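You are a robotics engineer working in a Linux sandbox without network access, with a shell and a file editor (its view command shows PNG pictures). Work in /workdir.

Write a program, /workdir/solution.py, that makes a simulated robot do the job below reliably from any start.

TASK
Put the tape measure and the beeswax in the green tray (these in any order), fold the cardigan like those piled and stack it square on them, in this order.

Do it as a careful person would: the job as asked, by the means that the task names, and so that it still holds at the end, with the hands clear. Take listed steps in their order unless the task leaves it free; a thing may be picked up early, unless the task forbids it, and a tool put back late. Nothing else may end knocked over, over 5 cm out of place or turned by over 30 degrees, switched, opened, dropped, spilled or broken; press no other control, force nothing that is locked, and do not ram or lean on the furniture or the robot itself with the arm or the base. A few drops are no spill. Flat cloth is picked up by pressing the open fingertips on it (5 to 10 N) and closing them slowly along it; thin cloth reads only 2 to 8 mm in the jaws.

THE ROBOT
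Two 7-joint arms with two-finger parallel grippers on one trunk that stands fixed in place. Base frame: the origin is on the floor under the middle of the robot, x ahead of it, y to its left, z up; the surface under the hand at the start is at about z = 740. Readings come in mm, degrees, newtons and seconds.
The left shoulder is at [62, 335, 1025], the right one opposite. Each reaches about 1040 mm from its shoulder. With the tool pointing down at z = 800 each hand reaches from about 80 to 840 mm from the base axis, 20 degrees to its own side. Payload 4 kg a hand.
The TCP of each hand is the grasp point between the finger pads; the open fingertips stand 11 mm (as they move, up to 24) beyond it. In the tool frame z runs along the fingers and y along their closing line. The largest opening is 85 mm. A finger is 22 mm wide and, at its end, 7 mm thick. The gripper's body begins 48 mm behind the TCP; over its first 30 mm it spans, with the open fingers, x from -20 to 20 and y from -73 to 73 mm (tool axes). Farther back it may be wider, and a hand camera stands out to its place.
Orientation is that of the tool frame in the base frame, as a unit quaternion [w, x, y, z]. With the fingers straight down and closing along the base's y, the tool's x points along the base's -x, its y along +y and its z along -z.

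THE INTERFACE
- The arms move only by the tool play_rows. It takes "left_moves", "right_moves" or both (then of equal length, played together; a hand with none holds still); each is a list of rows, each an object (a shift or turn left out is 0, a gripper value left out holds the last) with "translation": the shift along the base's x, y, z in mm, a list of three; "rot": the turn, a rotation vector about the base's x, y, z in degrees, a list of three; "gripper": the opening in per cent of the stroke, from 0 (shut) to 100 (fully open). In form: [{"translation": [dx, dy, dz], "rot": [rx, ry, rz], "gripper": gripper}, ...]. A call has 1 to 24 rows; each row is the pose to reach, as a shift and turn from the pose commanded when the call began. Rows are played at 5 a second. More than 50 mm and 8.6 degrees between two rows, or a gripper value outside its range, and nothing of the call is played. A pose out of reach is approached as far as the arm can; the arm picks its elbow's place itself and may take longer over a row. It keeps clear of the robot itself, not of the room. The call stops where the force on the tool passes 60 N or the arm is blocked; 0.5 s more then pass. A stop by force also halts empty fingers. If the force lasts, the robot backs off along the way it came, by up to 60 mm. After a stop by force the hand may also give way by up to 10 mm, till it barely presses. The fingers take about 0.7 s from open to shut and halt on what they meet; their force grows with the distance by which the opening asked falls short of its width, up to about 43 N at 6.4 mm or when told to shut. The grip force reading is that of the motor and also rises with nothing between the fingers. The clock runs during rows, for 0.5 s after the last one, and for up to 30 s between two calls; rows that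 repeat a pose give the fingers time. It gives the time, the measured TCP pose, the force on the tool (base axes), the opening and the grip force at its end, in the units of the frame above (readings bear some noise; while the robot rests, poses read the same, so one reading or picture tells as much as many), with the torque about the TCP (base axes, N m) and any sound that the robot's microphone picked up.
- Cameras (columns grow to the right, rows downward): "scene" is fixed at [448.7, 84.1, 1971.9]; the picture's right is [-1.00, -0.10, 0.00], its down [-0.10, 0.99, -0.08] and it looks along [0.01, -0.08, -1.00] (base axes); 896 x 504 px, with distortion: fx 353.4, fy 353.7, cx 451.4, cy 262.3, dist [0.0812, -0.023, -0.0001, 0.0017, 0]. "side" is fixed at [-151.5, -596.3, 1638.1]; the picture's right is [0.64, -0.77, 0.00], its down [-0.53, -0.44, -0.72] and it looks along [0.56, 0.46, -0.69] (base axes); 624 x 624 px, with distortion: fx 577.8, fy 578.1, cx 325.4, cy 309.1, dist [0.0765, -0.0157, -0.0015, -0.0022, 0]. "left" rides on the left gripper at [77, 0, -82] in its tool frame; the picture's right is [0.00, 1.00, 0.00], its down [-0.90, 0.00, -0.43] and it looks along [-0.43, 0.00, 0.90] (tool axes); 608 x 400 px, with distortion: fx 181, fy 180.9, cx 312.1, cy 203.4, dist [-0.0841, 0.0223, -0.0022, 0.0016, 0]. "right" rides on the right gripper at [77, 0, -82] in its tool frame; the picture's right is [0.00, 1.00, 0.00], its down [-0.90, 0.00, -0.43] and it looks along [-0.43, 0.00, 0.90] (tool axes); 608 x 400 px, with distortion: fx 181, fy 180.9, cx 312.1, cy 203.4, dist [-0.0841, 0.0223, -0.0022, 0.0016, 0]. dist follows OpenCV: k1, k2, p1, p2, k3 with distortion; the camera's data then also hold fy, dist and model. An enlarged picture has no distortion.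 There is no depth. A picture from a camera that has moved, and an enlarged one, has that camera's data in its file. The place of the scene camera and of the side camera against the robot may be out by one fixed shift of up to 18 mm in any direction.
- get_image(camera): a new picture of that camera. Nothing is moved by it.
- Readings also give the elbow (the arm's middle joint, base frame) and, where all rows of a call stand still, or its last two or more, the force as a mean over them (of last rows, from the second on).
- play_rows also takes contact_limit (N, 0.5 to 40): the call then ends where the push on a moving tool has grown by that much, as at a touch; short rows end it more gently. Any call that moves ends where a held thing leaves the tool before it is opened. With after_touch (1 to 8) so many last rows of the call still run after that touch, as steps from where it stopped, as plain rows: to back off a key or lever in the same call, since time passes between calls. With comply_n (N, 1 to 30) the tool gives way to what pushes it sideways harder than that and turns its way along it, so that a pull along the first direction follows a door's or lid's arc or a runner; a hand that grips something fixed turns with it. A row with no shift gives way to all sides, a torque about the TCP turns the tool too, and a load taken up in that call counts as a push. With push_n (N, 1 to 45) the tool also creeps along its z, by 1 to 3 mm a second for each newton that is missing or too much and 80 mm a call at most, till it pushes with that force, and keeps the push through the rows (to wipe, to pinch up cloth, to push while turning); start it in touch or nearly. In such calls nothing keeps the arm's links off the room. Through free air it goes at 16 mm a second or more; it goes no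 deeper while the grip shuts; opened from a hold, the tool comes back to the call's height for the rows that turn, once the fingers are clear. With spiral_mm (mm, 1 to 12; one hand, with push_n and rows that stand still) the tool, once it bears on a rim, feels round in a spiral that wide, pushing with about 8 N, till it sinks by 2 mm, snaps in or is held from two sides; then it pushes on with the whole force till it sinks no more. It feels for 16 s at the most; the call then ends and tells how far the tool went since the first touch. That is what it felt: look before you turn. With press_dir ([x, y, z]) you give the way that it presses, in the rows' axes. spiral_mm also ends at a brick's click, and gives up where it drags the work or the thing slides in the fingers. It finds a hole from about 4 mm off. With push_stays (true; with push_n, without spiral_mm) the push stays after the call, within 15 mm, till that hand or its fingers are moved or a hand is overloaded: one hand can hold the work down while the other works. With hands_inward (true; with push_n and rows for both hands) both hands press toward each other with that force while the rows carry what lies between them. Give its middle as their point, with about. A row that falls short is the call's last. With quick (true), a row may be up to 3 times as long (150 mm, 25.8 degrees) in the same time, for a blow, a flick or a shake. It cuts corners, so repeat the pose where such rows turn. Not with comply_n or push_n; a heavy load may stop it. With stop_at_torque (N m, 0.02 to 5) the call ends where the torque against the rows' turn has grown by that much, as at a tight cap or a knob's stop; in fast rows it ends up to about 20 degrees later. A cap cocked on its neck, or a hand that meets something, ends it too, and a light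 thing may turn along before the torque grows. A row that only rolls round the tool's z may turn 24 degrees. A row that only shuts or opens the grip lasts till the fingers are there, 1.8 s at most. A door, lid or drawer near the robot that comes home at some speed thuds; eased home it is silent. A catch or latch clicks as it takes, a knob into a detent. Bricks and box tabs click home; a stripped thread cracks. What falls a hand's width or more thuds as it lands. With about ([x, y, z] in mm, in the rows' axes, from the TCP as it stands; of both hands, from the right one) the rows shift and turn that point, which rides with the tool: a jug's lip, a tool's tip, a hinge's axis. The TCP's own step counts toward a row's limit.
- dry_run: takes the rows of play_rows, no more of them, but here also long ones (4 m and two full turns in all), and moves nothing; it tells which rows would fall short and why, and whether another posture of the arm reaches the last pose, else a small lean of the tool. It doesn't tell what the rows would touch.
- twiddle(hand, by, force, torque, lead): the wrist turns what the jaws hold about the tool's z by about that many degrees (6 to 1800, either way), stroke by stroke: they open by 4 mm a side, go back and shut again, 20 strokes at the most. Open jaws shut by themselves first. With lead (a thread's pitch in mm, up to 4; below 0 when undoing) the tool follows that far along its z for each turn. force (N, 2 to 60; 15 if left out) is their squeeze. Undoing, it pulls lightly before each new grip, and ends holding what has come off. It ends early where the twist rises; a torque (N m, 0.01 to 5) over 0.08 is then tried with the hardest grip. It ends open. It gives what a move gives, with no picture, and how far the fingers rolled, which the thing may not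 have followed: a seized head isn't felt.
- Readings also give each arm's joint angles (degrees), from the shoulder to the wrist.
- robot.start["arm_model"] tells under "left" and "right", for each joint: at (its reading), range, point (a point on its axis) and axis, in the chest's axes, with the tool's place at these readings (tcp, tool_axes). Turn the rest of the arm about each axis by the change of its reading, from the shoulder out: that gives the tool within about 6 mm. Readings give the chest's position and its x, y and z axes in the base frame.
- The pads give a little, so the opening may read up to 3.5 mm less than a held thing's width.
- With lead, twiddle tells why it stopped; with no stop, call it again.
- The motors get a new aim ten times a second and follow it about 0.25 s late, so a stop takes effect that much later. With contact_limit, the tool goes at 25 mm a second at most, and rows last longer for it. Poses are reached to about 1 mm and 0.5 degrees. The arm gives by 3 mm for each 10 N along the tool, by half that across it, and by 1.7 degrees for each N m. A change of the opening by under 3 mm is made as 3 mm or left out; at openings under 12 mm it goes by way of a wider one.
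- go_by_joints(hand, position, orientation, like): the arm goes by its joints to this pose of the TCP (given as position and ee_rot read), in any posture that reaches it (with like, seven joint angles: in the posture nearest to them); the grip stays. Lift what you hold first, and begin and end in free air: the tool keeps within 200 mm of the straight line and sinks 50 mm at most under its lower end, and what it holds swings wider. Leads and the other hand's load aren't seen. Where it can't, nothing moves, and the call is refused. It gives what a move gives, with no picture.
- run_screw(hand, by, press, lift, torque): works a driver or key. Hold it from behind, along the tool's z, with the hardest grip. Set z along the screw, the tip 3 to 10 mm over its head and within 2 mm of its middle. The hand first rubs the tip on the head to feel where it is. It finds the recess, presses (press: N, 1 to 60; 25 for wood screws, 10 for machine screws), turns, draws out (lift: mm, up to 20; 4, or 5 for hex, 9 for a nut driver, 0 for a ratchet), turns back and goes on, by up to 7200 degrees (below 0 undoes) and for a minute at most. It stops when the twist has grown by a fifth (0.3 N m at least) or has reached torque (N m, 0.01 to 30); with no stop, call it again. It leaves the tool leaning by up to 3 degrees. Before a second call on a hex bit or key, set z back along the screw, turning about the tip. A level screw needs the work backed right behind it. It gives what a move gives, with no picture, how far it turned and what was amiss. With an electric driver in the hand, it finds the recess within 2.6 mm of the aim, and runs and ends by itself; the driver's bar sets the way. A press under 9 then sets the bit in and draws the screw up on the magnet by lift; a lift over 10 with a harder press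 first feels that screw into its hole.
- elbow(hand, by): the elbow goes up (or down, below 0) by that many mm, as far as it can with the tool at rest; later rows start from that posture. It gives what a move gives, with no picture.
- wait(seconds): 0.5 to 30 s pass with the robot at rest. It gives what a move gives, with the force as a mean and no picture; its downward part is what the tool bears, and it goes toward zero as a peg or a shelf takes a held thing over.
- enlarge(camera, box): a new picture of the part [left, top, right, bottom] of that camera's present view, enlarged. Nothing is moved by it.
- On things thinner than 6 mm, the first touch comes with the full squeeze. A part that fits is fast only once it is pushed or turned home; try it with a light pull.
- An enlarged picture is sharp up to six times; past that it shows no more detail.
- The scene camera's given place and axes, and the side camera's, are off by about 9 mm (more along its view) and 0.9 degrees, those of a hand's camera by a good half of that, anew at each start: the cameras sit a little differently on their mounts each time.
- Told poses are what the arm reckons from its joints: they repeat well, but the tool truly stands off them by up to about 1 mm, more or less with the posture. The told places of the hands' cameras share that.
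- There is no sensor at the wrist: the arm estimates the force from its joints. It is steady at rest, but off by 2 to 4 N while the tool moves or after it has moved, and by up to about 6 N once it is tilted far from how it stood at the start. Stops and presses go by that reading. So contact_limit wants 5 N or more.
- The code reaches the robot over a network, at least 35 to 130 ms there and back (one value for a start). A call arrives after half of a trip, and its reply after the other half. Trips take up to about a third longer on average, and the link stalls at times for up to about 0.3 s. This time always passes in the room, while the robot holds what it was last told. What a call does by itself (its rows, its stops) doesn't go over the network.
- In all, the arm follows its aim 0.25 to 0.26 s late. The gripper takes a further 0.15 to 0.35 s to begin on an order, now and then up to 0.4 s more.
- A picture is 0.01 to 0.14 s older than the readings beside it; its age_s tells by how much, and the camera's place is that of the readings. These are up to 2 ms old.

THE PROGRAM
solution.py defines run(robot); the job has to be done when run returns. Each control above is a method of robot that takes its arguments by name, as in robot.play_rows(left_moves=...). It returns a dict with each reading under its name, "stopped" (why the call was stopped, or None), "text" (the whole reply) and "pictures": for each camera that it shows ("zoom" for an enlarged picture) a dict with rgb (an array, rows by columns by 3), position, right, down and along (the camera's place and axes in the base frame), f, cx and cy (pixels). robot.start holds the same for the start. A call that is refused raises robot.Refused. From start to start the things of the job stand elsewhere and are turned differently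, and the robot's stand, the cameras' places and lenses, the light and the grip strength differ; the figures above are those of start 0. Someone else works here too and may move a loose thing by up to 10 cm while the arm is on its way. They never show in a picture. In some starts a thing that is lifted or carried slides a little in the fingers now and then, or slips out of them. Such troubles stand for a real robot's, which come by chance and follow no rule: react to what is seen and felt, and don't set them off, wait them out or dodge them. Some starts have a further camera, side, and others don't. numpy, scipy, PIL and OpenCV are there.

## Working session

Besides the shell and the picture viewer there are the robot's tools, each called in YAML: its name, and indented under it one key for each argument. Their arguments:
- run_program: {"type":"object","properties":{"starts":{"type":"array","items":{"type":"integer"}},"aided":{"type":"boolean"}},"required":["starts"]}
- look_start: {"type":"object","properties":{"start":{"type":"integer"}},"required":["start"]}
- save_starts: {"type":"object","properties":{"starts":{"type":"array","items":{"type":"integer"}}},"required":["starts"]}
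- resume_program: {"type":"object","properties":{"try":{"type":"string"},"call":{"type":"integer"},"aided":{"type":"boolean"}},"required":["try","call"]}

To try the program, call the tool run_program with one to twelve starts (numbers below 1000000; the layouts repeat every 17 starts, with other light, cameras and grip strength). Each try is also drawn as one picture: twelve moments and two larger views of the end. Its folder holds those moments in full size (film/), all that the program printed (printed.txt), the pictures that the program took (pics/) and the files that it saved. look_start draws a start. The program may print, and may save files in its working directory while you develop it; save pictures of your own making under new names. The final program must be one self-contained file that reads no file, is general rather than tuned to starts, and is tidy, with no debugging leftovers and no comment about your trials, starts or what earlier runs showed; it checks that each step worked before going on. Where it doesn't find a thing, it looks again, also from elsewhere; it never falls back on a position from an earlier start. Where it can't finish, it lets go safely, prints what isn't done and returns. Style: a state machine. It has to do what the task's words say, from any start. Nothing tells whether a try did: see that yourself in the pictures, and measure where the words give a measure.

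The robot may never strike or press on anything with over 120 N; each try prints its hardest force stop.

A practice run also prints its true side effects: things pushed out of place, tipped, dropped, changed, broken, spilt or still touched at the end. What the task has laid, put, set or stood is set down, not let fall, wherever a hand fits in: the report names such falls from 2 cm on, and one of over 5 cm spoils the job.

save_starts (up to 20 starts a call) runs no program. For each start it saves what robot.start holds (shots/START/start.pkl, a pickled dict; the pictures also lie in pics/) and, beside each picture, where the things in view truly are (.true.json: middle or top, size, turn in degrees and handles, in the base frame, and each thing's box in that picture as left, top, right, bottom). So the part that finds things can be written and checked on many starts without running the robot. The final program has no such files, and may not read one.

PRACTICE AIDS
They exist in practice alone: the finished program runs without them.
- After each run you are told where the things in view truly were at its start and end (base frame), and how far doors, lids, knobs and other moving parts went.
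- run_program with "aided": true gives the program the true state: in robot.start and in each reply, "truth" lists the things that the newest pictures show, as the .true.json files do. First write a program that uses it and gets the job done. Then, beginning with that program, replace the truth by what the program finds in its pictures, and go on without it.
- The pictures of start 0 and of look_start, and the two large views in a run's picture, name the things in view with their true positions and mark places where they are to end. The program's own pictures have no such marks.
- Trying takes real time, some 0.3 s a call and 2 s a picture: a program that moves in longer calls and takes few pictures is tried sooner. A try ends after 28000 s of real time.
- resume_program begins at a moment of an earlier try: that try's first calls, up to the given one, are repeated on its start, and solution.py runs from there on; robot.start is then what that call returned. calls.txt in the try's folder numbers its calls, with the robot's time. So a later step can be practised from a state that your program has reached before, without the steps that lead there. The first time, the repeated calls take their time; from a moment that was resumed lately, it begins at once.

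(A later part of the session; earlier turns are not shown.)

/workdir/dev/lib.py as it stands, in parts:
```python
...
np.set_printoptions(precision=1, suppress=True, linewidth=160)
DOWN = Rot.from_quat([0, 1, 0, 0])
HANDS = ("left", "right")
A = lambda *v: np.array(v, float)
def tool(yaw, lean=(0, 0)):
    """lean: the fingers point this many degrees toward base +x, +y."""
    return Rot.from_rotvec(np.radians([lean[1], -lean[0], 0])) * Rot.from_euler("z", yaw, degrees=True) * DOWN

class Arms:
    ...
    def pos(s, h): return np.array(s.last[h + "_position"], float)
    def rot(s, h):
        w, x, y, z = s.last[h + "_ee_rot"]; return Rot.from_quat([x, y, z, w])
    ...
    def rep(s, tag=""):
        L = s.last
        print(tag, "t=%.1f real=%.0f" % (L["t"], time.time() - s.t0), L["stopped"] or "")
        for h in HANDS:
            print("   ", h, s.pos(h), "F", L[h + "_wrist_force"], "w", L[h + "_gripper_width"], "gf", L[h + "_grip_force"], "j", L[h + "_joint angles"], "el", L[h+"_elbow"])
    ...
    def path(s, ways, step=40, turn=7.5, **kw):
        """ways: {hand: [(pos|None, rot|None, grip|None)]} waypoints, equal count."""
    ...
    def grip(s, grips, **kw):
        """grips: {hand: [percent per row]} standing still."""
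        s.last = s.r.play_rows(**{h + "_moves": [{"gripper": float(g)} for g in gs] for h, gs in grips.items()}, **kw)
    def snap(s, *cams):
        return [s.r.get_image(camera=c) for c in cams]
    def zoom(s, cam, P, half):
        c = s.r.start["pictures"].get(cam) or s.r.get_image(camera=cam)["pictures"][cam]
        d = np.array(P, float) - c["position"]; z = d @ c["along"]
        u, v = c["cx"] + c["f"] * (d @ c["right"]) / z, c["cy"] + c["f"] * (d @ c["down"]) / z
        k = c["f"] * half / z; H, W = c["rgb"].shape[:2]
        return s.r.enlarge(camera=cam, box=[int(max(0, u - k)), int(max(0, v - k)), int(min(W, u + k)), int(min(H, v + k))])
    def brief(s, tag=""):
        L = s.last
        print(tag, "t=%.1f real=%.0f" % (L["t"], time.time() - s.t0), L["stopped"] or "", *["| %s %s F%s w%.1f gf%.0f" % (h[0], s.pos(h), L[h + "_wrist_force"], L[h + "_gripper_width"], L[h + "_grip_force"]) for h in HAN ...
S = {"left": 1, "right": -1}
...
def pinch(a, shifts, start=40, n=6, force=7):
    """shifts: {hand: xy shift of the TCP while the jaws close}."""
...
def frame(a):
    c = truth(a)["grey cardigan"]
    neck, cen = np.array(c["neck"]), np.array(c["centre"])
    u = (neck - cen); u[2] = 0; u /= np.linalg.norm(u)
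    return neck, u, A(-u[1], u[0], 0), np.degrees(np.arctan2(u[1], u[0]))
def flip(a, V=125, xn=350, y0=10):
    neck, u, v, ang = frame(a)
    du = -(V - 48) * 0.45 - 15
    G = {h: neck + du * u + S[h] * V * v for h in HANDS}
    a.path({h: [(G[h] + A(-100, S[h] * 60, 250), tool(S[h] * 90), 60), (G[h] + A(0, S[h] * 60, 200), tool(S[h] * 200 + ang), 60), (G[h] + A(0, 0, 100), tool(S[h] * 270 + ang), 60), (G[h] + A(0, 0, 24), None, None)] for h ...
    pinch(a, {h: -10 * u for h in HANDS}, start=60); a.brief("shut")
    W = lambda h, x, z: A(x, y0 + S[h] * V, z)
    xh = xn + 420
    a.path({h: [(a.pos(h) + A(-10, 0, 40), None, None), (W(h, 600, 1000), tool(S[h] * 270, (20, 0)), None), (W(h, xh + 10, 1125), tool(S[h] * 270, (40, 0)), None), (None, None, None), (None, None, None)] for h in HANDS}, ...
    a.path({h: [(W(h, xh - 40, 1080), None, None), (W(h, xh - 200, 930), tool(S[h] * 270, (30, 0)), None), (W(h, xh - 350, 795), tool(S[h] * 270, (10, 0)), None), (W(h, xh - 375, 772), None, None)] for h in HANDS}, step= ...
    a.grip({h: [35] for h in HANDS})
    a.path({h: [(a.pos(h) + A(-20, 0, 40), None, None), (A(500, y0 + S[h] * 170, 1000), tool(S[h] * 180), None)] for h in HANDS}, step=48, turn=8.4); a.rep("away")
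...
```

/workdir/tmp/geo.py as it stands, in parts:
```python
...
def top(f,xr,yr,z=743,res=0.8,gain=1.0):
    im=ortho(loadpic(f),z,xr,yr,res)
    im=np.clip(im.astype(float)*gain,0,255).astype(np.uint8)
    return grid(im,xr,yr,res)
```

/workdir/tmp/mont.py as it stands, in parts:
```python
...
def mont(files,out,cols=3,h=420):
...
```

View /workdir/tmp/a.png

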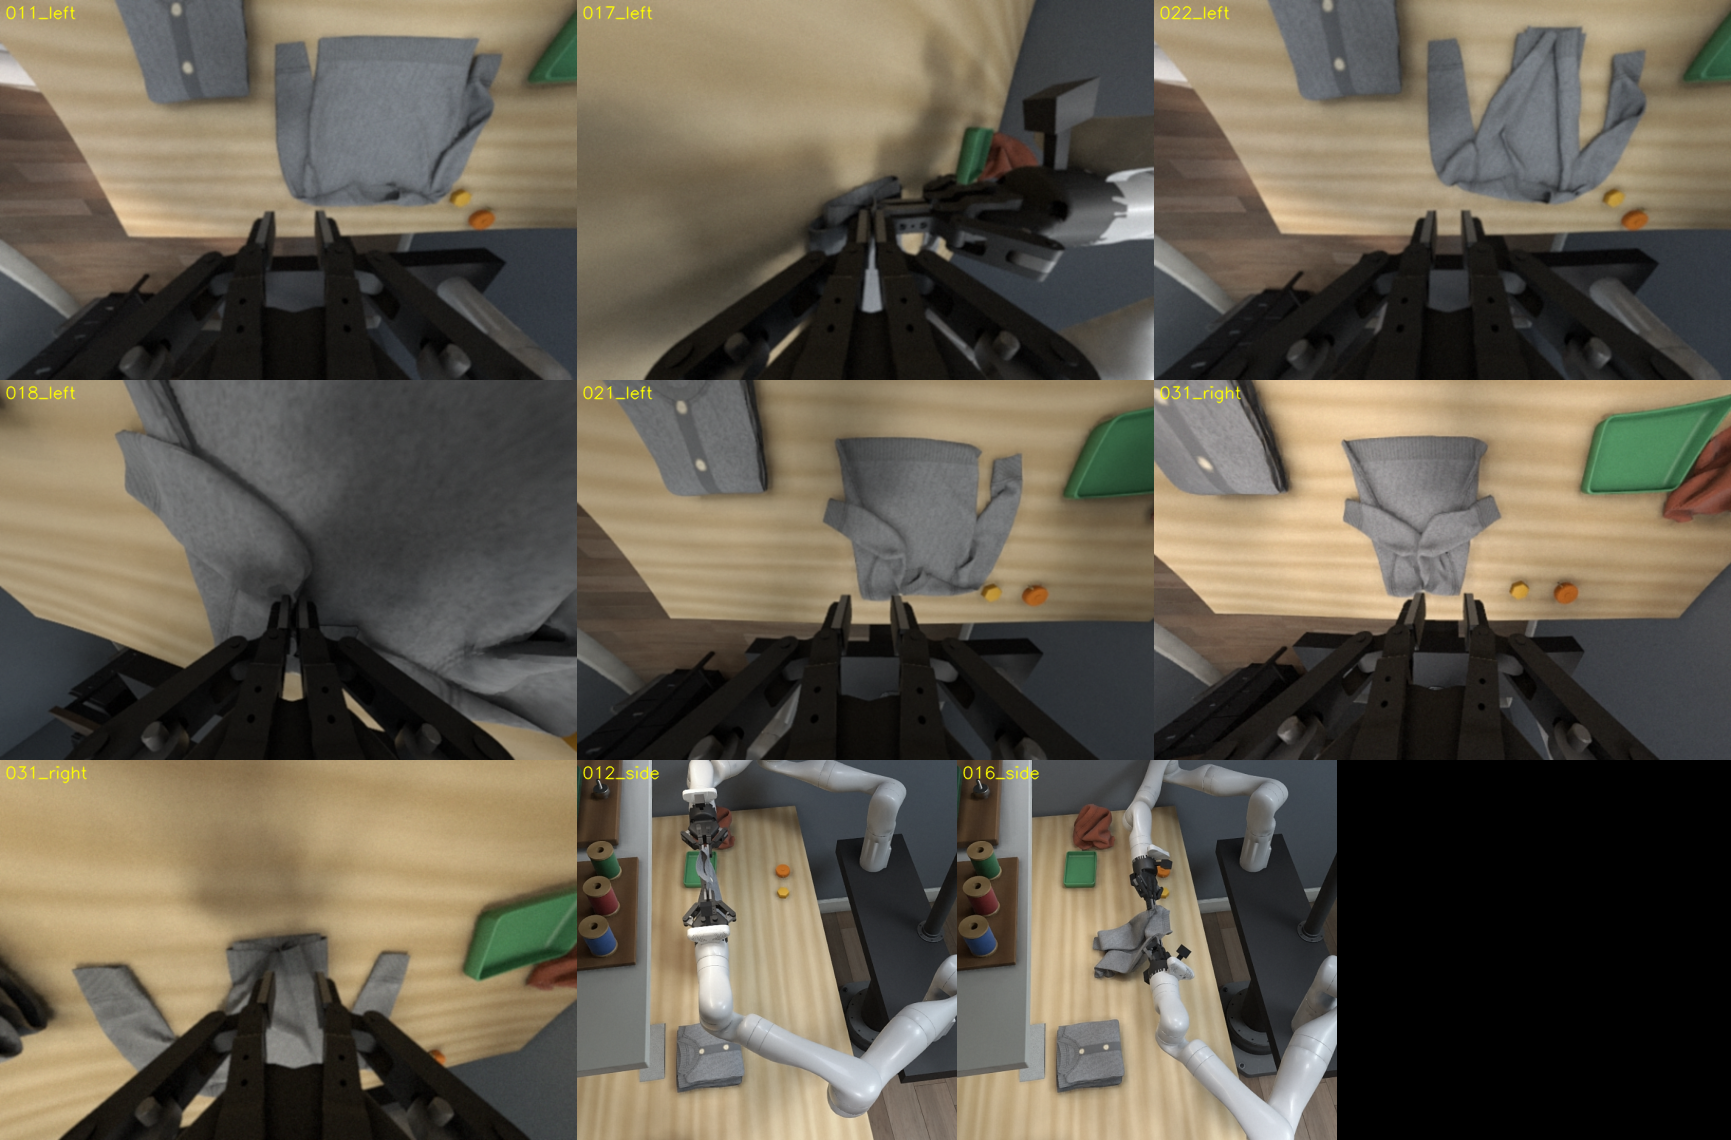

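```bash
cd /workdir; python3 -c "
import sys; sys.path.insert(0,'tmp')
from geo import *
fs=['runs/005_start7/pics/011_left.png','runs/005_start7/pics/022_left.png','runs/005_start1/pics/031_right.png',sorted(glob.glob('runs/005_start4/pics/*left.png'))[1],sorted(glob.glob('runs/005_start1/pics/*left.png'))[1],'runs/005_start1/pics/021_left.png']
a=[top(f,(330,760),(-230,250),gain=1.2,res=0.9) for f in fs]
cv2.imwrite('tmp/a.png',np.vstack([np.hstack(a[:3]),np.hstack(a[3:])]))
"
```

```text
(no output)
```

View /workdir/tmp/a.png

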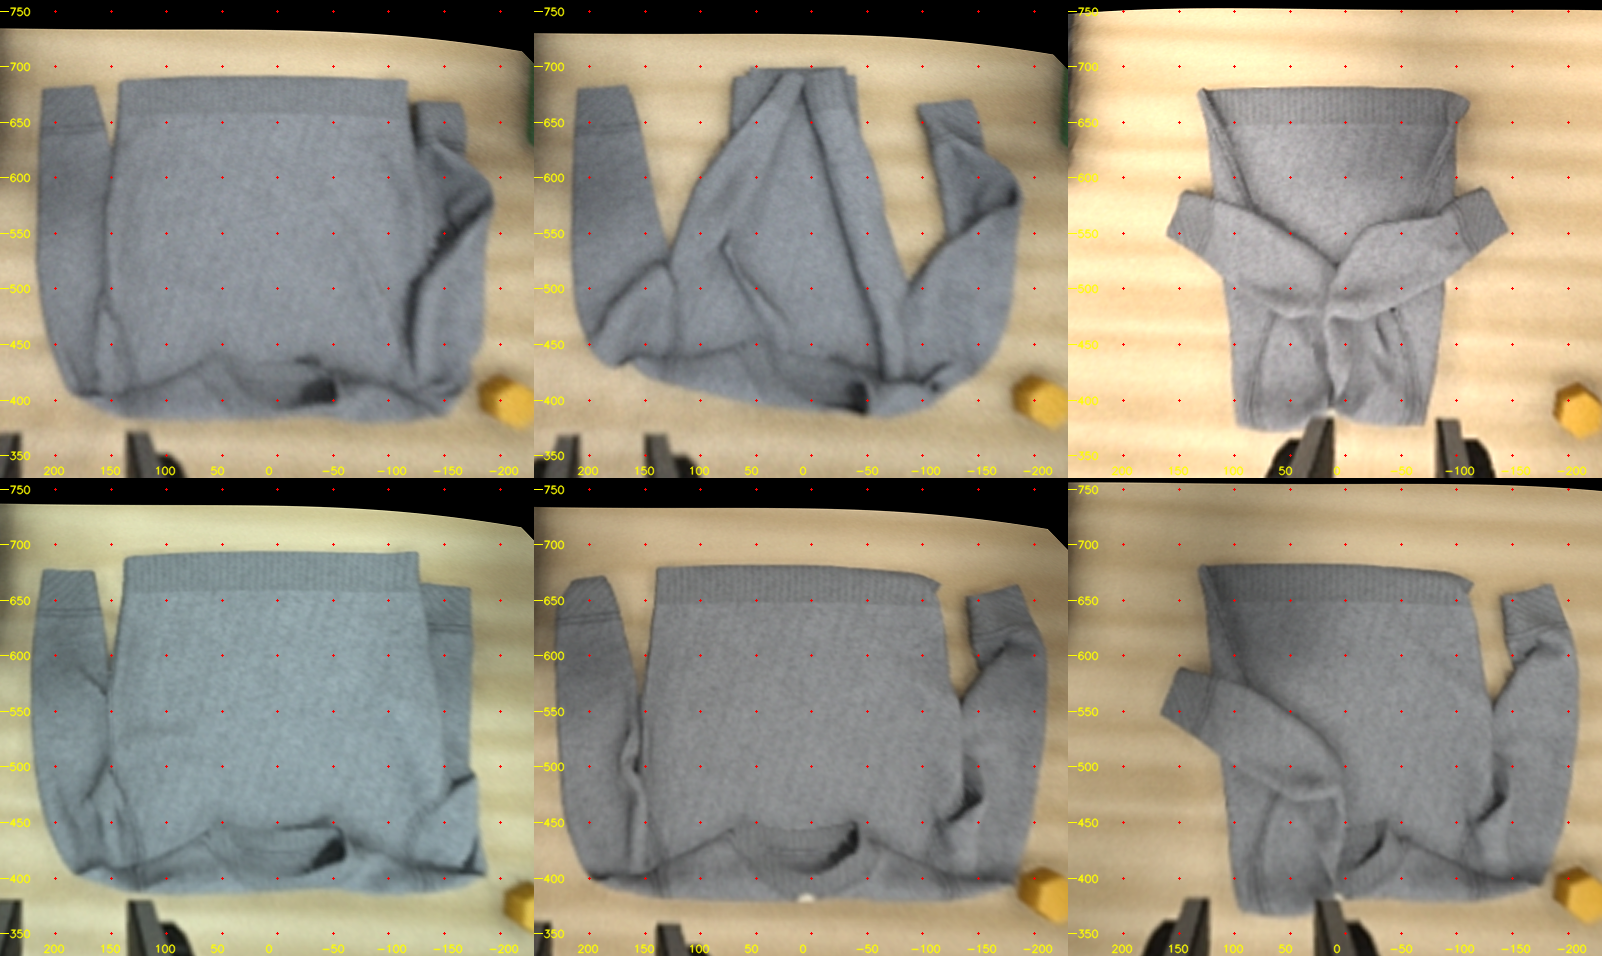

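```bash
cd /workdir; python3 - <<'EOF'
s=open('dev/lib.py').read()
s=s.replace('DOWN = Rot','''_log = open("log.txt", "w")
def print(*a):
    _log.write(" ".join(str(x) for x in a) + "\\n"); _log.flush()
DOWN = Rot''',1)
s=s[:s.index('def flip(a')]
s+='''
def about(axis, deg):
    return Rot.from_rotvec(np.radians(deg) * np.array(axis, float) / np.linalg.norm(axis))
def azim(deg): return A(np.cos(np.radians(deg)), np.sin(np.radians(deg)), 0)
TIP = 22
def flip(a, V=140, slope=24, side=20, pitch=35, slack=0, opening=45, inside=30, xn=390, y0=10, end_h=12):
    neck, u, v, ang = frame(a)
    R0, ridge, P, n = {}, {}, {}, {}
    for h in HANDS:
        s = S[h]
        n[h] = azim(ang + s * slope)
        R0[h] = about(azim(s * slope), -s * side) * tool(s * (90 + slope))
        ridge[h] = azim(90 + s * slope)
        edge = neck - (V - 48) * 0.43 * u + s * V * v
        P[h] = edge + n[h] * (opening * 0.425 - inside); P[h][2] = 744
    def pose(h, tip, R, g=None): return (tip - R.apply([0, 0, TIP]), R, g)
    Rp = {h: about([0, 0, 1], ang) * R0[h] for h in HANDS}
    a.path({h: [(A(500, P[h][1] + S[h] * 60, 1000), tool(S[h] * 60), opening), pose(h, P[h] + A(-30, 0, 70), Rp[h]), pose(h, P[h] + A(0, 0, 3), Rp[h])] for h in HANDS}, step=48, turn=8.4)
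    a.rep("above")
    pinch(a, {h: -opening * 0.28 * n[h] for h in HANDS}, start=opening); a.brief("shut")
    tips = {h: a.pos(h) + a.rot(h).apply([0, 0, TIP]) for h in HANDS}
    half = np.linalg.norm(tips["left"] - tips["right"]) / 2 - slack
    def W(h, x, z, phi, pit):
        R = about([0, 1, 0], -phi) * about(ridge[h], phi - pit) * R0[h]
        return pose(h, A(x, y0 + S[h] * half, z), R)
    xe = xn + (V - 48) * 0.43 + inside; xh = xn + 366 + 35; L = xn + 366 - xe
    top = 740 + L + 35
    a.path({h: [pose(h, tips[h] + A(-15, 0, 40), Rp[h]), W(h, 620, 950, 80, 20), W(h, xh, top, 90, 40), W(h, xh, top, 90, 40), W(h, xh, top, 90, 40)] for h in HANDS}, step=35); a.rep("hang")
    a.snap("side")
    a.path({h: [W(h, xh - 45, top - 45, 90, 40), W(h, xh - 200, top - 195, 120, 40), W(h, xe + 25, 775, 170, pitch), W(h, xe, 742 + end_h, 180, pitch)] for h in HANDS}, step=28); a.rep("laid")
    a.zoom("side", (xn + 60, y0, 760), 200)
    a.grip({h: [25] for h in HANDS})
    a.path({h: [(a.pos(h) + A(-35, 0, 12), None, None), (a.pos(h) + A(-35, 0, 80), None, None), (A(540, y0 + S[h] * 150, 1020), tool(S[h] * 120), None), (None, tool(S[h] * 180), None)] for h in HANDS}, step=48, turn=8.4); a.rep("away")
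'''
open('dev/lib.py','w').write(s)
EOF
cat > dev/e5.py <<'EOF'
def run(robot):
    a = Arms(robot)
    var = {8: 4, 26: 1, 25: 15, 15: 13, -4: 7}[int(frame(a)[0][1])]
    flip(a, **{4: dict(), 1: dict(slack=8), 15: dict(V=155, pitch=45, slack=8, end_h=16), 13: dict(slope=0, pitch=50, opening=35, inside=22, end_h=18)}[var])
    a.snap("left")
EOF
cat dev/lib.py dev/e5.py > solution.py
```

```text
(no output)
```

run_program:
  starts: [4,1,15,13]
  aided: true

```text
start 4: the program ran to its end; ended at 21 s after 9 calls; force stops 0; side effects: none; picture: runs/006_start4/film.png
truly, at the start (base frame, mm): tape measure middle [373.0, -330.0, 751.0], turned 28.0 degrees; green tray top [674.0, -358.0, 745.0], turned 12.0 degrees; beeswax middle [370.0, -221.0, 750.0], turned 85.0 degrees; grey cardigan middle [524.0, 10.0, 742.0], its own corners (two of the hem, then the upper outer ends) [[428.0, 365.0, 746.0], [418.0, -342.0, 746.0], [663.0, -156.0, 741.0], [668.0, 172.0, 741.0]], the middle of its top edge [707.0, 8.0, 742.0], 100% lying open; folded cardigan middle [690.0, 333.0, 778.0], turned -89.0 degrees; folded cardigan middle [696.0, 341.0, 753.0], turned -91.0 degrees; green tray middle [674.0, -358.0, 752.0], turned 12.0 degrees
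truly, at the end (base frame, mm): tape measure middle [373.0, -330.0, 751.0], turned 28.0 degrees; green tray top [674.0, -358.0, 745.0], turned 12.0 degrees; beeswax middle [370.0, -221.0, 750.0], turned 85.0 degrees; grey cardigan middle [603.0, 11.0, 745.0], its own corners (two of the hem, then the upper outer ends) [[755.0, 182.0, 746.0], [755.0, -151.0, 745.0], [477.0, -133.0, 751.0], [472.0, 159.0, 759.0]], the middle of its top edge [421.0, 8.0, 742.0], 88% lying open; folded cardigan middle [690.0, 333.0, 778.0], turned -89.0 degrees; folded cardigan middle [696.0, 341.0, 753.0], turned -91.0 degrees; green tray middle [674.0, -358.0, 752.0], turned 12.0 degrees; small neck band middle [850.0, 297.0, 742.0], its own corners [[815.0, 218.0, 741.0], [881.0, 217.0, 741.0], [884.0, 218.0, 742.0], [818.0, 218.0, 743.0]], 56% lying open

start 1: the program ran to its end; ended at 22 s after 9 calls; force stops 0; side effects: none; picture: runs/006_start1/film.png
truly, at the start (base frame, mm): tape measure middle [382.0, -326.0, 751.0], turned 42.0 degrees; green tray top [655.0, -370.0, 745.0], turned 2.0 degrees; beeswax middle [390.0, -212.0, 750.0], turned 82.0 degrees; grey cardigan middle [524.0, 10.0, 742.0], its own corners (two of the hem, then the upper outer ends) [[392.0, 352.0, 746.0], [455.0, -351.0, 746.0], [680.0, -141.0, 741.0], [650.0, 186.0, 741.0]], the middle of its top edge [706.0, 26.0, 742.0], 100% lying open; folded cardigan middle [690.0, 334.0, 778.0], turned -89.0 degrees; folded cardigan middle [696.0, 342.0, 753.0], turned -91.0 degrees; green tray middle [655.0, -370.0, 752.0], turned 2.0 degrees
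truly, at the end (base frame, mm): tape measure middle [382.0, -326.0, 751.0], turned 42.0 degrees; green tray top [655.0, -370.0, 745.0], turned 2.0 degrees; beeswax middle [390.0, -212.0, 750.0], turned 82.0 degrees; grey cardigan middle [603.0, 9.0, 746.0], its own corners (two of the hem, then the upper outer ends) [[733.0, 149.0, 749.0], [748.0, -151.0, 745.0], [477.0, -125.0, 755.0], [476.0, 148.0, 754.0]], the middle of its top edge [430.0, 0.0, 748.0], 82% lying open; folded cardigan middle [690.0, 334.0, 778.0], turned -89.0 degrees; folded cardigan middle [696.0, 342.0, 753.0], turned -91.0 degrees; green tray middle [655.0, -370.0, 752.0], turned 2.0 degrees; small neck band middle [850.0, 298.0, 742.0], its own corners [[815.0, 218.0, 741.0], [881.0, 218.0, 741.0], [884.0, 219.0, 742.0], [818.0, 218.0, 743.0]], 56% lying open

start 15: the program ran to its end; ended at 18 s after 9 calls; force stops 0; side effects: none; picture: runs/006_start15/film.png
truly, at the start (base frame, mm): tape measure middle [351.0, -333.0, 751.0], turned 62.0 degrees; green tray top [679.0, -369.0, 745.0], turned -6.0 degrees; beeswax middle [394.0, -223.0, 750.0], turned 106.0 degrees; grey cardigan middle [524.0, 10.0, 742.0], its own corners (two of the hem, then the upper outer ends) [[394.0, 353.0, 746.0], [452.0, -351.0, 746.0], [678.0, -142.0, 741.0], [651.0, 185.0, 741.0]], the middle of its top edge [707.0, 25.0, 742.0], 100% lying open; folded cardigan middle [690.0, 334.0, 778.0], turned -89.0 degrees; folded cardigan middle [696.0, 342.0, 753.0], turned -91.0 degrees
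truly, at the end (base frame, mm): tape measure middle [351.0, -333.0, 751.0], turned 62.0 degrees; green tray top [679.0, -369.0, 745.0], turned -6.0 degrees; beeswax middle [394.0, -223.0, 750.0], turned 106.0 degrees; grey cardigan middle [597.0, 10.0, 746.0], its own corners (two of the hem, then the upper outer ends) [[717.0, 174.0, 745.0], [731.0, -174.0, 745.0], [474.0, -133.0, 748.0], [472.0, 153.0, 753.0]], the middle of its top edge [425.0, 7.0, 757.0], 87% lying open; folded cardigan middle [690.0, 334.0, 778.0], turned -89.0 degrees; folded cardigan middle [696.0, 342.0, 753.0], turned -91.0 degrees; green tray middle [679.0, -369.0, 752.0], turned -6.0 degrees; small neck band middle [850.0, 298.0, 742.0], its own corners [[815.0, 218.0, 741.0], [881.0, 218.0, 741.0], [884.0, 219.0, 742.0], [818.0, 218.0, 743.0]], 56% lying open; orange shorts middle [625.0, -544.0, 782.0], its own corners (two of the hem, then the upper outer ends) [[577.0, -517.0, 741.0], [612.0, -601.0, 741.0], [663.0, -569.0, 744.0], [662.0, -519.0, 741.0]], the middle of its top edge [699.0, -525.0, 742.0], 19% lying open

start 13: the program ran to its end; ended at 17 s after 9 calls; force stops 0; side effects: none; picture: runs/006_start13/film.png
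truly, at the start (base frame, mm): tape measure middle [392.0, -325.0, 751.0], turned 84.0 degrees; green tray top [684.0, -369.0, 745.0], turned -6.0 degrees; beeswax middle [405.0, -225.0, 750.0], turned 77.0 degrees; grey cardigan middle [524.0, 10.0, 742.0], its own corners (two of the hem, then the upper outer ends) [[414.0, 360.0, 746.0], [432.0, -346.0, 746.0], [670.0, -151.0, 741.0], [661.0, 178.0, 741.0]], the middle of its top edge [707.0, 15.0, 742.0], 100% lying open; green tray middle [684.0, -369.0, 752.0], turned -6.0 degrees; orange shorts middle [625.0, -544.0, 782.0], its own corners (two of the hem, then the upper outer ends) [[577.0, -517.0, 741.0], [612.0, -601.0, 741.0], [663.0, -569.0, 744.0], [662.0, -519.0, 741.0]], the middle of its top edge [699.0, -525.0, 742.0], 19% lying open; folded cardigan middle [690.0, 334.0, 778.0], turned -89.0 degrees
truly, at the end (base frame, mm): tape measure middle [392.0, -325.0, 751.0], turned 84.0 degrees; green tray top [684.0, -369.0, 745.0], turned -6.0 degrees; beeswax middle [405.0, -225.0, 750.0], turned 77.0 degrees; grey cardigan middle [631.0, 9.0, 746.0], its own corners (two of the hem, then the upper outer ends) [[748.0, 174.0, 745.0], [748.0, -154.0, 745.0], [501.0, -156.0, 753.0], [533.0, 161.0, 765.0]], the middle of its top edge [564.0, -1.0, 746.0], 76% lying open; folded cardigan middle [690.0, 334.0, 778.0], turned -89.0 degrees; folded cardigan middle [696.0, 342.0, 753.0], turned -91.0 degrees; green tray middle [684.0, -369.0, 752.0], turned -6.0 degrees; small neck band middle [850.0, 298.0, 742.0], its own corners [[815.0, 218.0, 741.0], [881.0, 218.0, 741.0], [884.0, 219.0, 742.0], [818.0, 218.0, 743.0]], 56% lying open; orange shorts middle [625.0, -544.0, 782.0], its own corners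 (two of the hem, then the upper outer ends) [[577.0, -517.0, 741.0], [612.0, -601.0, 741.0], [663.0, -569.0, 744.0], [662.0, -519.0, 741.0]], the middle of its top edge [699.0, -525.0, 742.0], 19% lying open
```

```bash
cd /workdir; ls; ls runs; ls runs/006_start4; ls runs/006_start4/pics; cat dev/lib.py; cat dev/e5.py; cat tmp/geo.py; cat tmp/mont.py
```

```text
dev
pics
runs
shots
solution.py
start0
tmp
002_start4
003_start1
003_start15
003_start4
004_start4
005_start1
005_start13
005_start15
005_start4
005_start7
006_start1
006_start13
006_start15
006_start4
calls.txt
film
film.png
log.txt
pics
printed.txt
solution.py
000_left.json
000_left.png
000_right.json
000_right.png
000_scene.json
000_scene.png
000_side.json
000_side.png
005_side.json
005_side.png
008_zoom.json
008_zoom.png
012_left.json
012_left.png
import numpy as np, cv2, time
from scipy.spatial.transform import Rotation as Rot
np.set_printoptions(precision=1, suppress=True, linewidth=160)
_log = open("log.txt", "w")
def print(*a):
    _log.write(" ".join(str(x) for x in a) + "\n"); _log.flush()
DOWN = Rot.from_quat([0, 1, 0, 0])
HANDS = ("left", "right")
A = lambda *v: np.array(v, float)

def tool(yaw, lean=(0, 0)):
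    """lean: the fingers point this many degrees toward base +x, +y."""
    return Rot.from_rotvec(np.radians([lean[1], -lean[0], 0])) * Rot.from_euler("z", yaw, degrees=True) * DOWN

class Arms:
    def __init__(s, robot):
        s.r = robot; s.last = robot.start; s.t0 = time.time()
    def pos(s, h): return np.array(s.last[h + "_position"], float)
    def rot(s, h):
        w, x, y, z = s.last[h + "_ee_rot"]; return Rot.from_quat([x, y, z, w])
    def width(s, h): return s.last[h + "_gripper_width"]
    def rep(s, tag=""):
        L = s.last
        print(tag, "t=%.1f real=%.0f" % (L["t"], time.time() - s.t0), L["stopped"] or "")
        for h in HANDS:
            print("   ", h, s.pos(h), "F", L[h + "_wrist_force"], "w", L[h + "_gripper_width"], "gf", L[h + "_grip_force"], "j", L[h + "_joint angles"], "el", L[h+"_elbow"])
    def play(s, rows, **kw):
        """rows: {hand: [(pos, rot, grip)]}, absolute."""
        n = len(next(iter(rows.values())))
        parts = -(-n // 24); size = -(-n // parts)
        for i in range(0, n, size):
            args = {}
            for h, rs in rows.items():
                p0, r0 = s.pos(h), s.rot(h)
                out = []
                for p, r, g in rs[i:i + size]:
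                    row = {"translation": [float(v) for v in p - p0], "rot": [float(v) for v in np.degrees((r * r0.inv()).as_rotvec())]}
                    if g is not None: row["gripper"] = float(g)
                    out.append(row)
                args[h + "_moves"] = out
            s.last = s.r.play_rows(**args, **kw)
            for h, rs in rows.items():
                p, r, g = rs[i:i + size][-1]
                if np.linalg.norm(p - s.pos(h)) > 8 or (r * s.rot(h).inv()).magnitude() > 0.08:
                    print("MISSED", h, p, s.pos(h), s.last[h + "_joint angles"], [l for l in s.last["text"].split("\n") if not l.startswith(("left_", "right_", "chest", "t:"))])
            if s.last["stopped"]:
                print("STOPPED", s.last["stopped"]); return False
        return True
    def path(s, ways, step=40, turn=7.5, **kw):
        """ways: {hand: [(pos|None, rot|None, grip|None)]} waypoints, equal count."""
        cur = {h: (s.pos(h), s.rot(h)) for h in ways}
        rows = {h: [] for h in ways}
        for k in range(len(next(iter(ways.values())))):
            n = 1; seg = {}
            for h in ways:
                p, r, g = ways[h][k]
                p = cur[h][0] if p is None else np.array(p, float); r = cur[h][1] if r is None else r
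                rv = (r * cur[h][1].inv()).as_rotvec()
                n = max(n, int(np.ceil(np.linalg.norm(p - cur[h][0]) / step - 1e-6)), int(np.ceil(np.degrees(np.linalg.norm(rv)) / turn - 1e-6)))
                seg[h] = (p, r, rv, g)
            for h, (p, r, rv, g) in seg.items():
                for i in range(1, n + 1):
                    rows[h].append((cur[h][0] + (p - cur[h][0]) * i / n, Rot.from_rotvec(rv * i / n) * cur[h][1], g))
                cur[h] = (p, r)
        return s.play(rows, **kw)
    def grip(s, grips, **kw):
        """grips: {hand: [percent per row]} standing still."""
        s.last = s.r.play_rows(**{h + "_moves": [{"gripper": float(g)} for g in gs] for h, gs in grips.items()}, **kw)
    def snap(s, *cams):
        return [s.r.get_image(camera=c) for c in cams]
    def zoom(s, cam, P, half):
        c = s.r.start["pictures"].get(cam) or s.r.get_image(camera=cam)["pictures"][cam]
        d = np.array(P, float) - c["position"]; z = d @ c["along"]
        u, v = c["cx"] + c["f"] * (d @ c["right"]) / z, c["cy"] + c["f"] * (d @ c["down"]) / z
        k = c["f"] * half / z; H, W = c["rgb"].shape[:2]
        return s.r.enlarge(camera=cam, box=[int(max(0, u - k)), int(max(0, v - k)), int(min(W, u + k)), int(min(H, v + k))])
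    def brief(s, tag=""):
        L = s.last
        print(tag, "t=%.1f real=%.0f" % (L["t"], time.time() - s.t0), L["stopped"] or "", *["| %s %s F%s w%.1f gf%.0f" % (h[0], s.pos(h), L[h + "_wrist_force"], L[h + "_gripper_width"], L[h + "_grip_force"]) for h in HANDS])
S = {"left": 1, "right": -1}
def truth(a):
    return {t["name"]: t for t in a.r.start["truth"]}
def pinch(a, shifts, start=40, n=6, force=7):
    """shifts: {hand: xy shift of the TCP while the jaws close}."""
    rows = {}
    for h, d in shifts.items():
        d = A(d[0], d[1], 0)
        rs = [{"gripper": float(start)}] * 2
        for i in range(1, n + 1):
            rs.append({"translation": [float(x) for x in d * i / n], "gripper": float(start * (1 - i / n))})
        rs += [dict(rs[-1])] * 2
        rows[h + "_moves"] = rs
    a.last = a.r.play_rows(**rows, push_n=force)
def arc(p0, p1, height, r0, r1, n):
    out = []
    rv = (r1 * r0.inv()).as_rotvec()
    for i in range(1, n + 1):
        t = i / n
        p = p0 + (p1 - p0) * (1 - np.cos(np.pi * t)) / 2 + A(0, 0, height * np.sin(np.pi * t))
        out.append((p, Rot.from_rotvec(rv * t) * r0, None))
    return out

def frame(a):
    c = truth(a)["grey cardigan"]
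    neck, cen = np.array(c["neck"]), np.array(c["centre"])
    u = (neck - cen); u[2] = 0; u /= np.linalg.norm(u)
    return neck, u, A(-u[1], u[0], 0), np.degrees(np.arctan2(u[1], u[0]))

def about(axis, deg):
    return Rot.from_rotvec(np.radians(deg) * np.array(axis, float) / np.linalg.norm(axis))
def azim(deg): return A(np.cos(np.radians(deg)), np.sin(np.radians(deg)), 0)
TIP = 22
def flip(a, V=140, slope=24, side=20, pitch=35, slack=0, opening=45, inside=30, xn=390, y0=10, end_h=12):
    neck, u, v, ang = frame(a)
    R0, ridge, P, n = {}, {}, {}, {}
    for h in HANDS:
        s = S[h]
        n[h] = azim(ang + s * slope)
        R0[h] = about(azim(s * slope), -s * side) * tool(s * (90 + slope))
        ridge[h] = azim(90 + s * slope)
        edge = neck - (V - 48) * 0.43 * u + s * V * v
        P[h] = edge + n[h] * (opening * 0.425 - inside); P[h][2] = 744
    def pose(h, tip, R, g=None): return (tip - R.apply([0, 0, TIP]), R, g)
    Rp = {h: about([0, 0, 1], ang) * R0[h] for h in HANDS}
    a.path({h: [(A(500, P[h][1] + S[h] * 60, 1000), tool(S[h] * 60), opening), pose(h, P[h] + A(-30, 0, 70), Rp[h]), pose(h, P[h] + A(0, 0, 3), Rp[h])] for h in HANDS}, step=48, turn=8.4)
    a.rep("above")
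    pinch(a, {h: -opening * 0.28 * n[h] for h in HANDS}, start=opening); a.brief("shut")
    tips = {h: a.pos(h) + a.rot(h).apply([0, 0, TIP]) for h in HANDS}
    half = np.linalg.norm(tips["left"] - tips["right"]) / 2 - slack
    def W(h, x, z, phi, pit):
        R = about([0, 1, 0], -phi) * about(ridge[h], phi - pit) * R0[h]
        return pose(h, A(x, y0 + S[h] * half, z), R)
    xe = xn + (V - 48) * 0.43 + inside; xh = xn + 366 + 35; L = xn + 366 - xe
    top = 740 + L + 35
    a.path({h: [pose(h, tips[h] + A(-15, 0, 40), Rp[h]), W(h, 620, 950, 80, 20), W(h, xh, top, 90, 40), W(h, xh, top, 90, 40), W(h, xh, top, 90, 40)] for h in HANDS}, step=35); a.rep("hang")
    a.snap("side")
    a.path({h: [W(h, xh - 45, top - 45, 90, 40), W(h, xh - 200, top - 195, 120, 40), W(h, xe + 25, 775, 170, pitch), W(h, xe, 742 + end_h, 180, pitch)] for h in HANDS}, step=28); a.rep("laid")
    a.zoom("side", (xn + 60, y0, 760), 200)
    a.grip({h: [25] for h in HANDS})
    a.path({h: [(a.pos(h) + A(-35, 0, 12), None, None), (a.pos(h) + A(-35, 0, 80), None, None), (A(540, y0 + S[h] * 150, 1020), tool(S[h] * 120), None), (None, tool(S[h] * 180), None)] for h in HANDS}, step=48, turn=8.4); a.rep("away")
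def run(robot):
    a = Arms(robot)
    var = {8: 4, 26: 1, 25: 15, 15: 13, -4: 7}[int(frame(a)[0][1])]
    flip(a, **{4: dict(), 1: dict(slack=8), 15: dict(V=155, pitch=45, slack=8, end_h=16), 13: dict(slope=0, pitch=50, opening=35, inside=22, end_h=18)}[var])
    a.snap("left")
import numpy as np, cv2, pickle
def project(cam,P):
    P=np.asarray(P,float)
    d=P-np.asarray(cam['position'])
    z=d@np.asarray(cam['along']); x=d@np.asarray(cam['right'])/z; y=d@np.asarray(cam['down'])/z
    if 'dist' in cam and cam['dist'] is not None:
        k1,k2,p1,p2,k3=cam['dist']
        r2=x*x+y*y
        s=1+k1*r2+k2*r2*r2+k3*r2**3
        x,y=x*s+2*p1*x*y+p2*(r2+2*x*x), y*s+p1*(r2+2*y*y)+2*p2*x*y
    return np.stack([cam['cx']+cam['f']*x,cam['cy']+cam.get('fy',cam['f'])*y],-1)
def ortho(cam,z=741,xr=(150,900),yr=(-750,600),res=1.0):
    xs=np.arange(xr[1],xr[0],-res); ys=np.arange(yr[1],yr[0],-res)
    X,Y=np.meshgrid(xs,ys,indexing='ij')
    uv=project(cam,np.stack([X,Y,np.full_like(X,z)],-1)).astype(np.float32)
    return cv2.remap(np.ascontiguousarray(cam['rgb'][:,:,::-1]),uv[...,0],uv[...,1],cv2.INTER_CUBIC)
def ray(cam,uv):
    K=np.array([[cam['f'],0,cam['cx']],[0,cam.get('fy',cam['f']),cam['cy']],[0,0,1]])
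    p=cv2.undistortPoints(np.array(uv,float).reshape(-1,1,2),K,np.array(cam.get('dist',[0,0,0,0,0]),float)).reshape(-1,2)
    d=np.asarray(cam['along'])+p[:,:1]*np.asarray(cam['right'])+p[:,1:]*np.asarray(cam['down'])
    return d/np.linalg.norm(d,axis=1,keepdims=True)
def onplane(cam,uv,z):
    d=ray(cam,uv); o=np.asarray(cam['position'])
    return o+d*((z-o[2])/d[:,2])[:,None]
def load(s): return pickle.load(open(f'/workdir/shots/{s}/start.pkl','rb'))
import json,glob
def loadpic(f):
    c=json.load(open(f[:-4]+'.json'))
    c={k:(np.array(v,float) if isinstance(v,list) else v) for k,v in c.items()}
    c['rgb']=cv2.imread(f)[:,:,::-1]
    return c
def grid(im,xr,yr,res,step=50):
    im=im.copy()
    for x in range(int(np.ceil(xr[0]/step))*step,int(xr[1]),step):
        r=int((xr[1]-x)/res); cv2.line(im,(0,r),(8,r),(0,255,255)); cv2.putText(im,str(x),(9,r+4),0,0.35,(0,255,255),1,cv2.LINE_AA)
        for y in range(int(np.ceil(yr[0]/step))*step,int(yr[1]),step):
            cv2.circle(im,(int((yr[1]-y)/res),r),1,(0,0,255),-1)
    for y in range(int(np.ceil(yr[0]/step))*step,int(yr[1]),step):
        c=int((yr[1]-y)/res); cv2.putText(im,str(y),(c-12,im.shape[0]-4),0,0.35,(0,255,255),1,cv2.LINE_AA)
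    return im
def top(f,xr,yr,z=743,res=0.8,gain=1.0):
    im=ortho(loadpic(f),z,xr,yr,res)
    im=np.clip(im.astype(float)*gain,0,255).astype(np.uint8)
    return grid(im,xr,yr,res)
import sys,cv2,numpy as np,os
def mont(files,out,cols=3,h=420):
    ims=[]
    for f in files:
        im=cv2.imread(f) if isinstance(f,str) else f
        im=cv2.resize(im,(int(im.shape[1]*h/im.shape[0]),h),interpolation=cv2.INTER_AREA if im.shape[0]>h else cv2.INTER_CUBIC)
        if isinstance(f,str): cv2.putText(im,os.path.basename(f)[:-4],(5,18),0,0.55,(0,255,255),1,cv2.LINE_AA)
        ims.append(im)
    rows=[np.hstack(ims[i:i+cols]) for i in range(0,len(ims),cols)]
    W=max(r.shape[1] for r in rows)
    cv2.imwrite(out,np.vstack([np.pad(r,((0,0),(0,W-r.shape[1]),(0,0))) for r in rows]))
if __name__=='__main__':
    mont(sys.argv[3:],'/workdir/tmp/a.png',int(sys.argv[1]),int(sys.argv[2]))
```

```bash
cd /workdir/tmp; cat ../runs/006_start4/log.txt; python3 -c "
from geo import *; from mont import mont
ims=[]
for s in (4,1,15):
    f=glob.glob(f'../runs/006_start{s}/pics/01*_left.png')[0]
    ims.append(top(f,(330,880),(-270,330),res=1.0,gain=1.3))
for s in (4,1,15):
    ims.append(glob.glob(f'../runs/006_start{s}/pics/0*_zoom.png')[0])
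mont(ims,'a.png',3,520)
"
```

```text
above t=4.0 real=7 
    left [657.1 151.3 768. ] F [-1.4, 0.7, 0.8] w 37.9 gf 0.2 j [4.9, 53.3, -6.3, 81.0, -19.8, 36.9, 73.2] el [396.0, 307.2, 1277.0]
    right [ 653.7 -134.1  767.8] F [-0.7, -0.6, -0.6] w 37.9 gf 0.4 j [-1.5, 55.2, -21.5, 81.2, 1.7, 34.1, 54.9] el [404.1, -345.1, 1267.0]
shut t=6.6 real=39  | l [646.2 144.  768.2] F[-1.1, 1.4, 7.8] w3.1 gf30 | r [ 643.5 -126.9  768.2] F[-0.2, -1.0, 6.7] w3.6 gf7
hang t=10.2 real=84 
    left [ 776.8  152.6 1078.2] F [-3.1, -0.4, -0.1] w 3.1 gf 30.2 j [-23.2, 41.9, -41.3, 77.4, -28.2, 26.1, 110.6] el [313.0, 446.0, 1340.9]
    right [ 776.3 -132.3 1077.4] F [-0.5, 0.3, -2.6] w 3.1 gf 6.0 j [-27.2, 47.3, -56.5, 77.8, 3.0, 21.5, 84.9] el [327.8, -477.0, 1313.9]
laid t=14.7 real=125 
    left [451.3 150.2 770.9] F [-2.3, 0.0, 0.6] w 2.9 gf 29.3 j [-32.5, 60.7, -51.0, 136.6, -16.7, -26.0, 145.5] el [362.9, 532.0, 1235.1]
    right [ 452.1 -130.8  771. ] F [0.5, -0.2, -0.5] w 3.1 gf 6.5 j [-18.7, 52.1, -35.4, 136.4, 11.4, -26.7, 110.2] el [369.9, -441.9, 1286.0]
away t=21.1 real=156 
    left [ 540.1  160.1 1019.8] F [0.5, -0.1, -0.6] w 20.9 gf 0.1 j [40.9, 31.1, 37.4, 74.3, -18.4, 80.4, -4.6] el [230.9, 191.0, 1383.0]
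    right [ 539.7 -139.4 1020. ] F [0.0, 0.6, -0.6] w 21.1 gf 0.0 j [27.9, 29.4, 11.1, 72.3, -5.7, 78.6, -16.8] el [246.0, -237.9, 1391.1]
```

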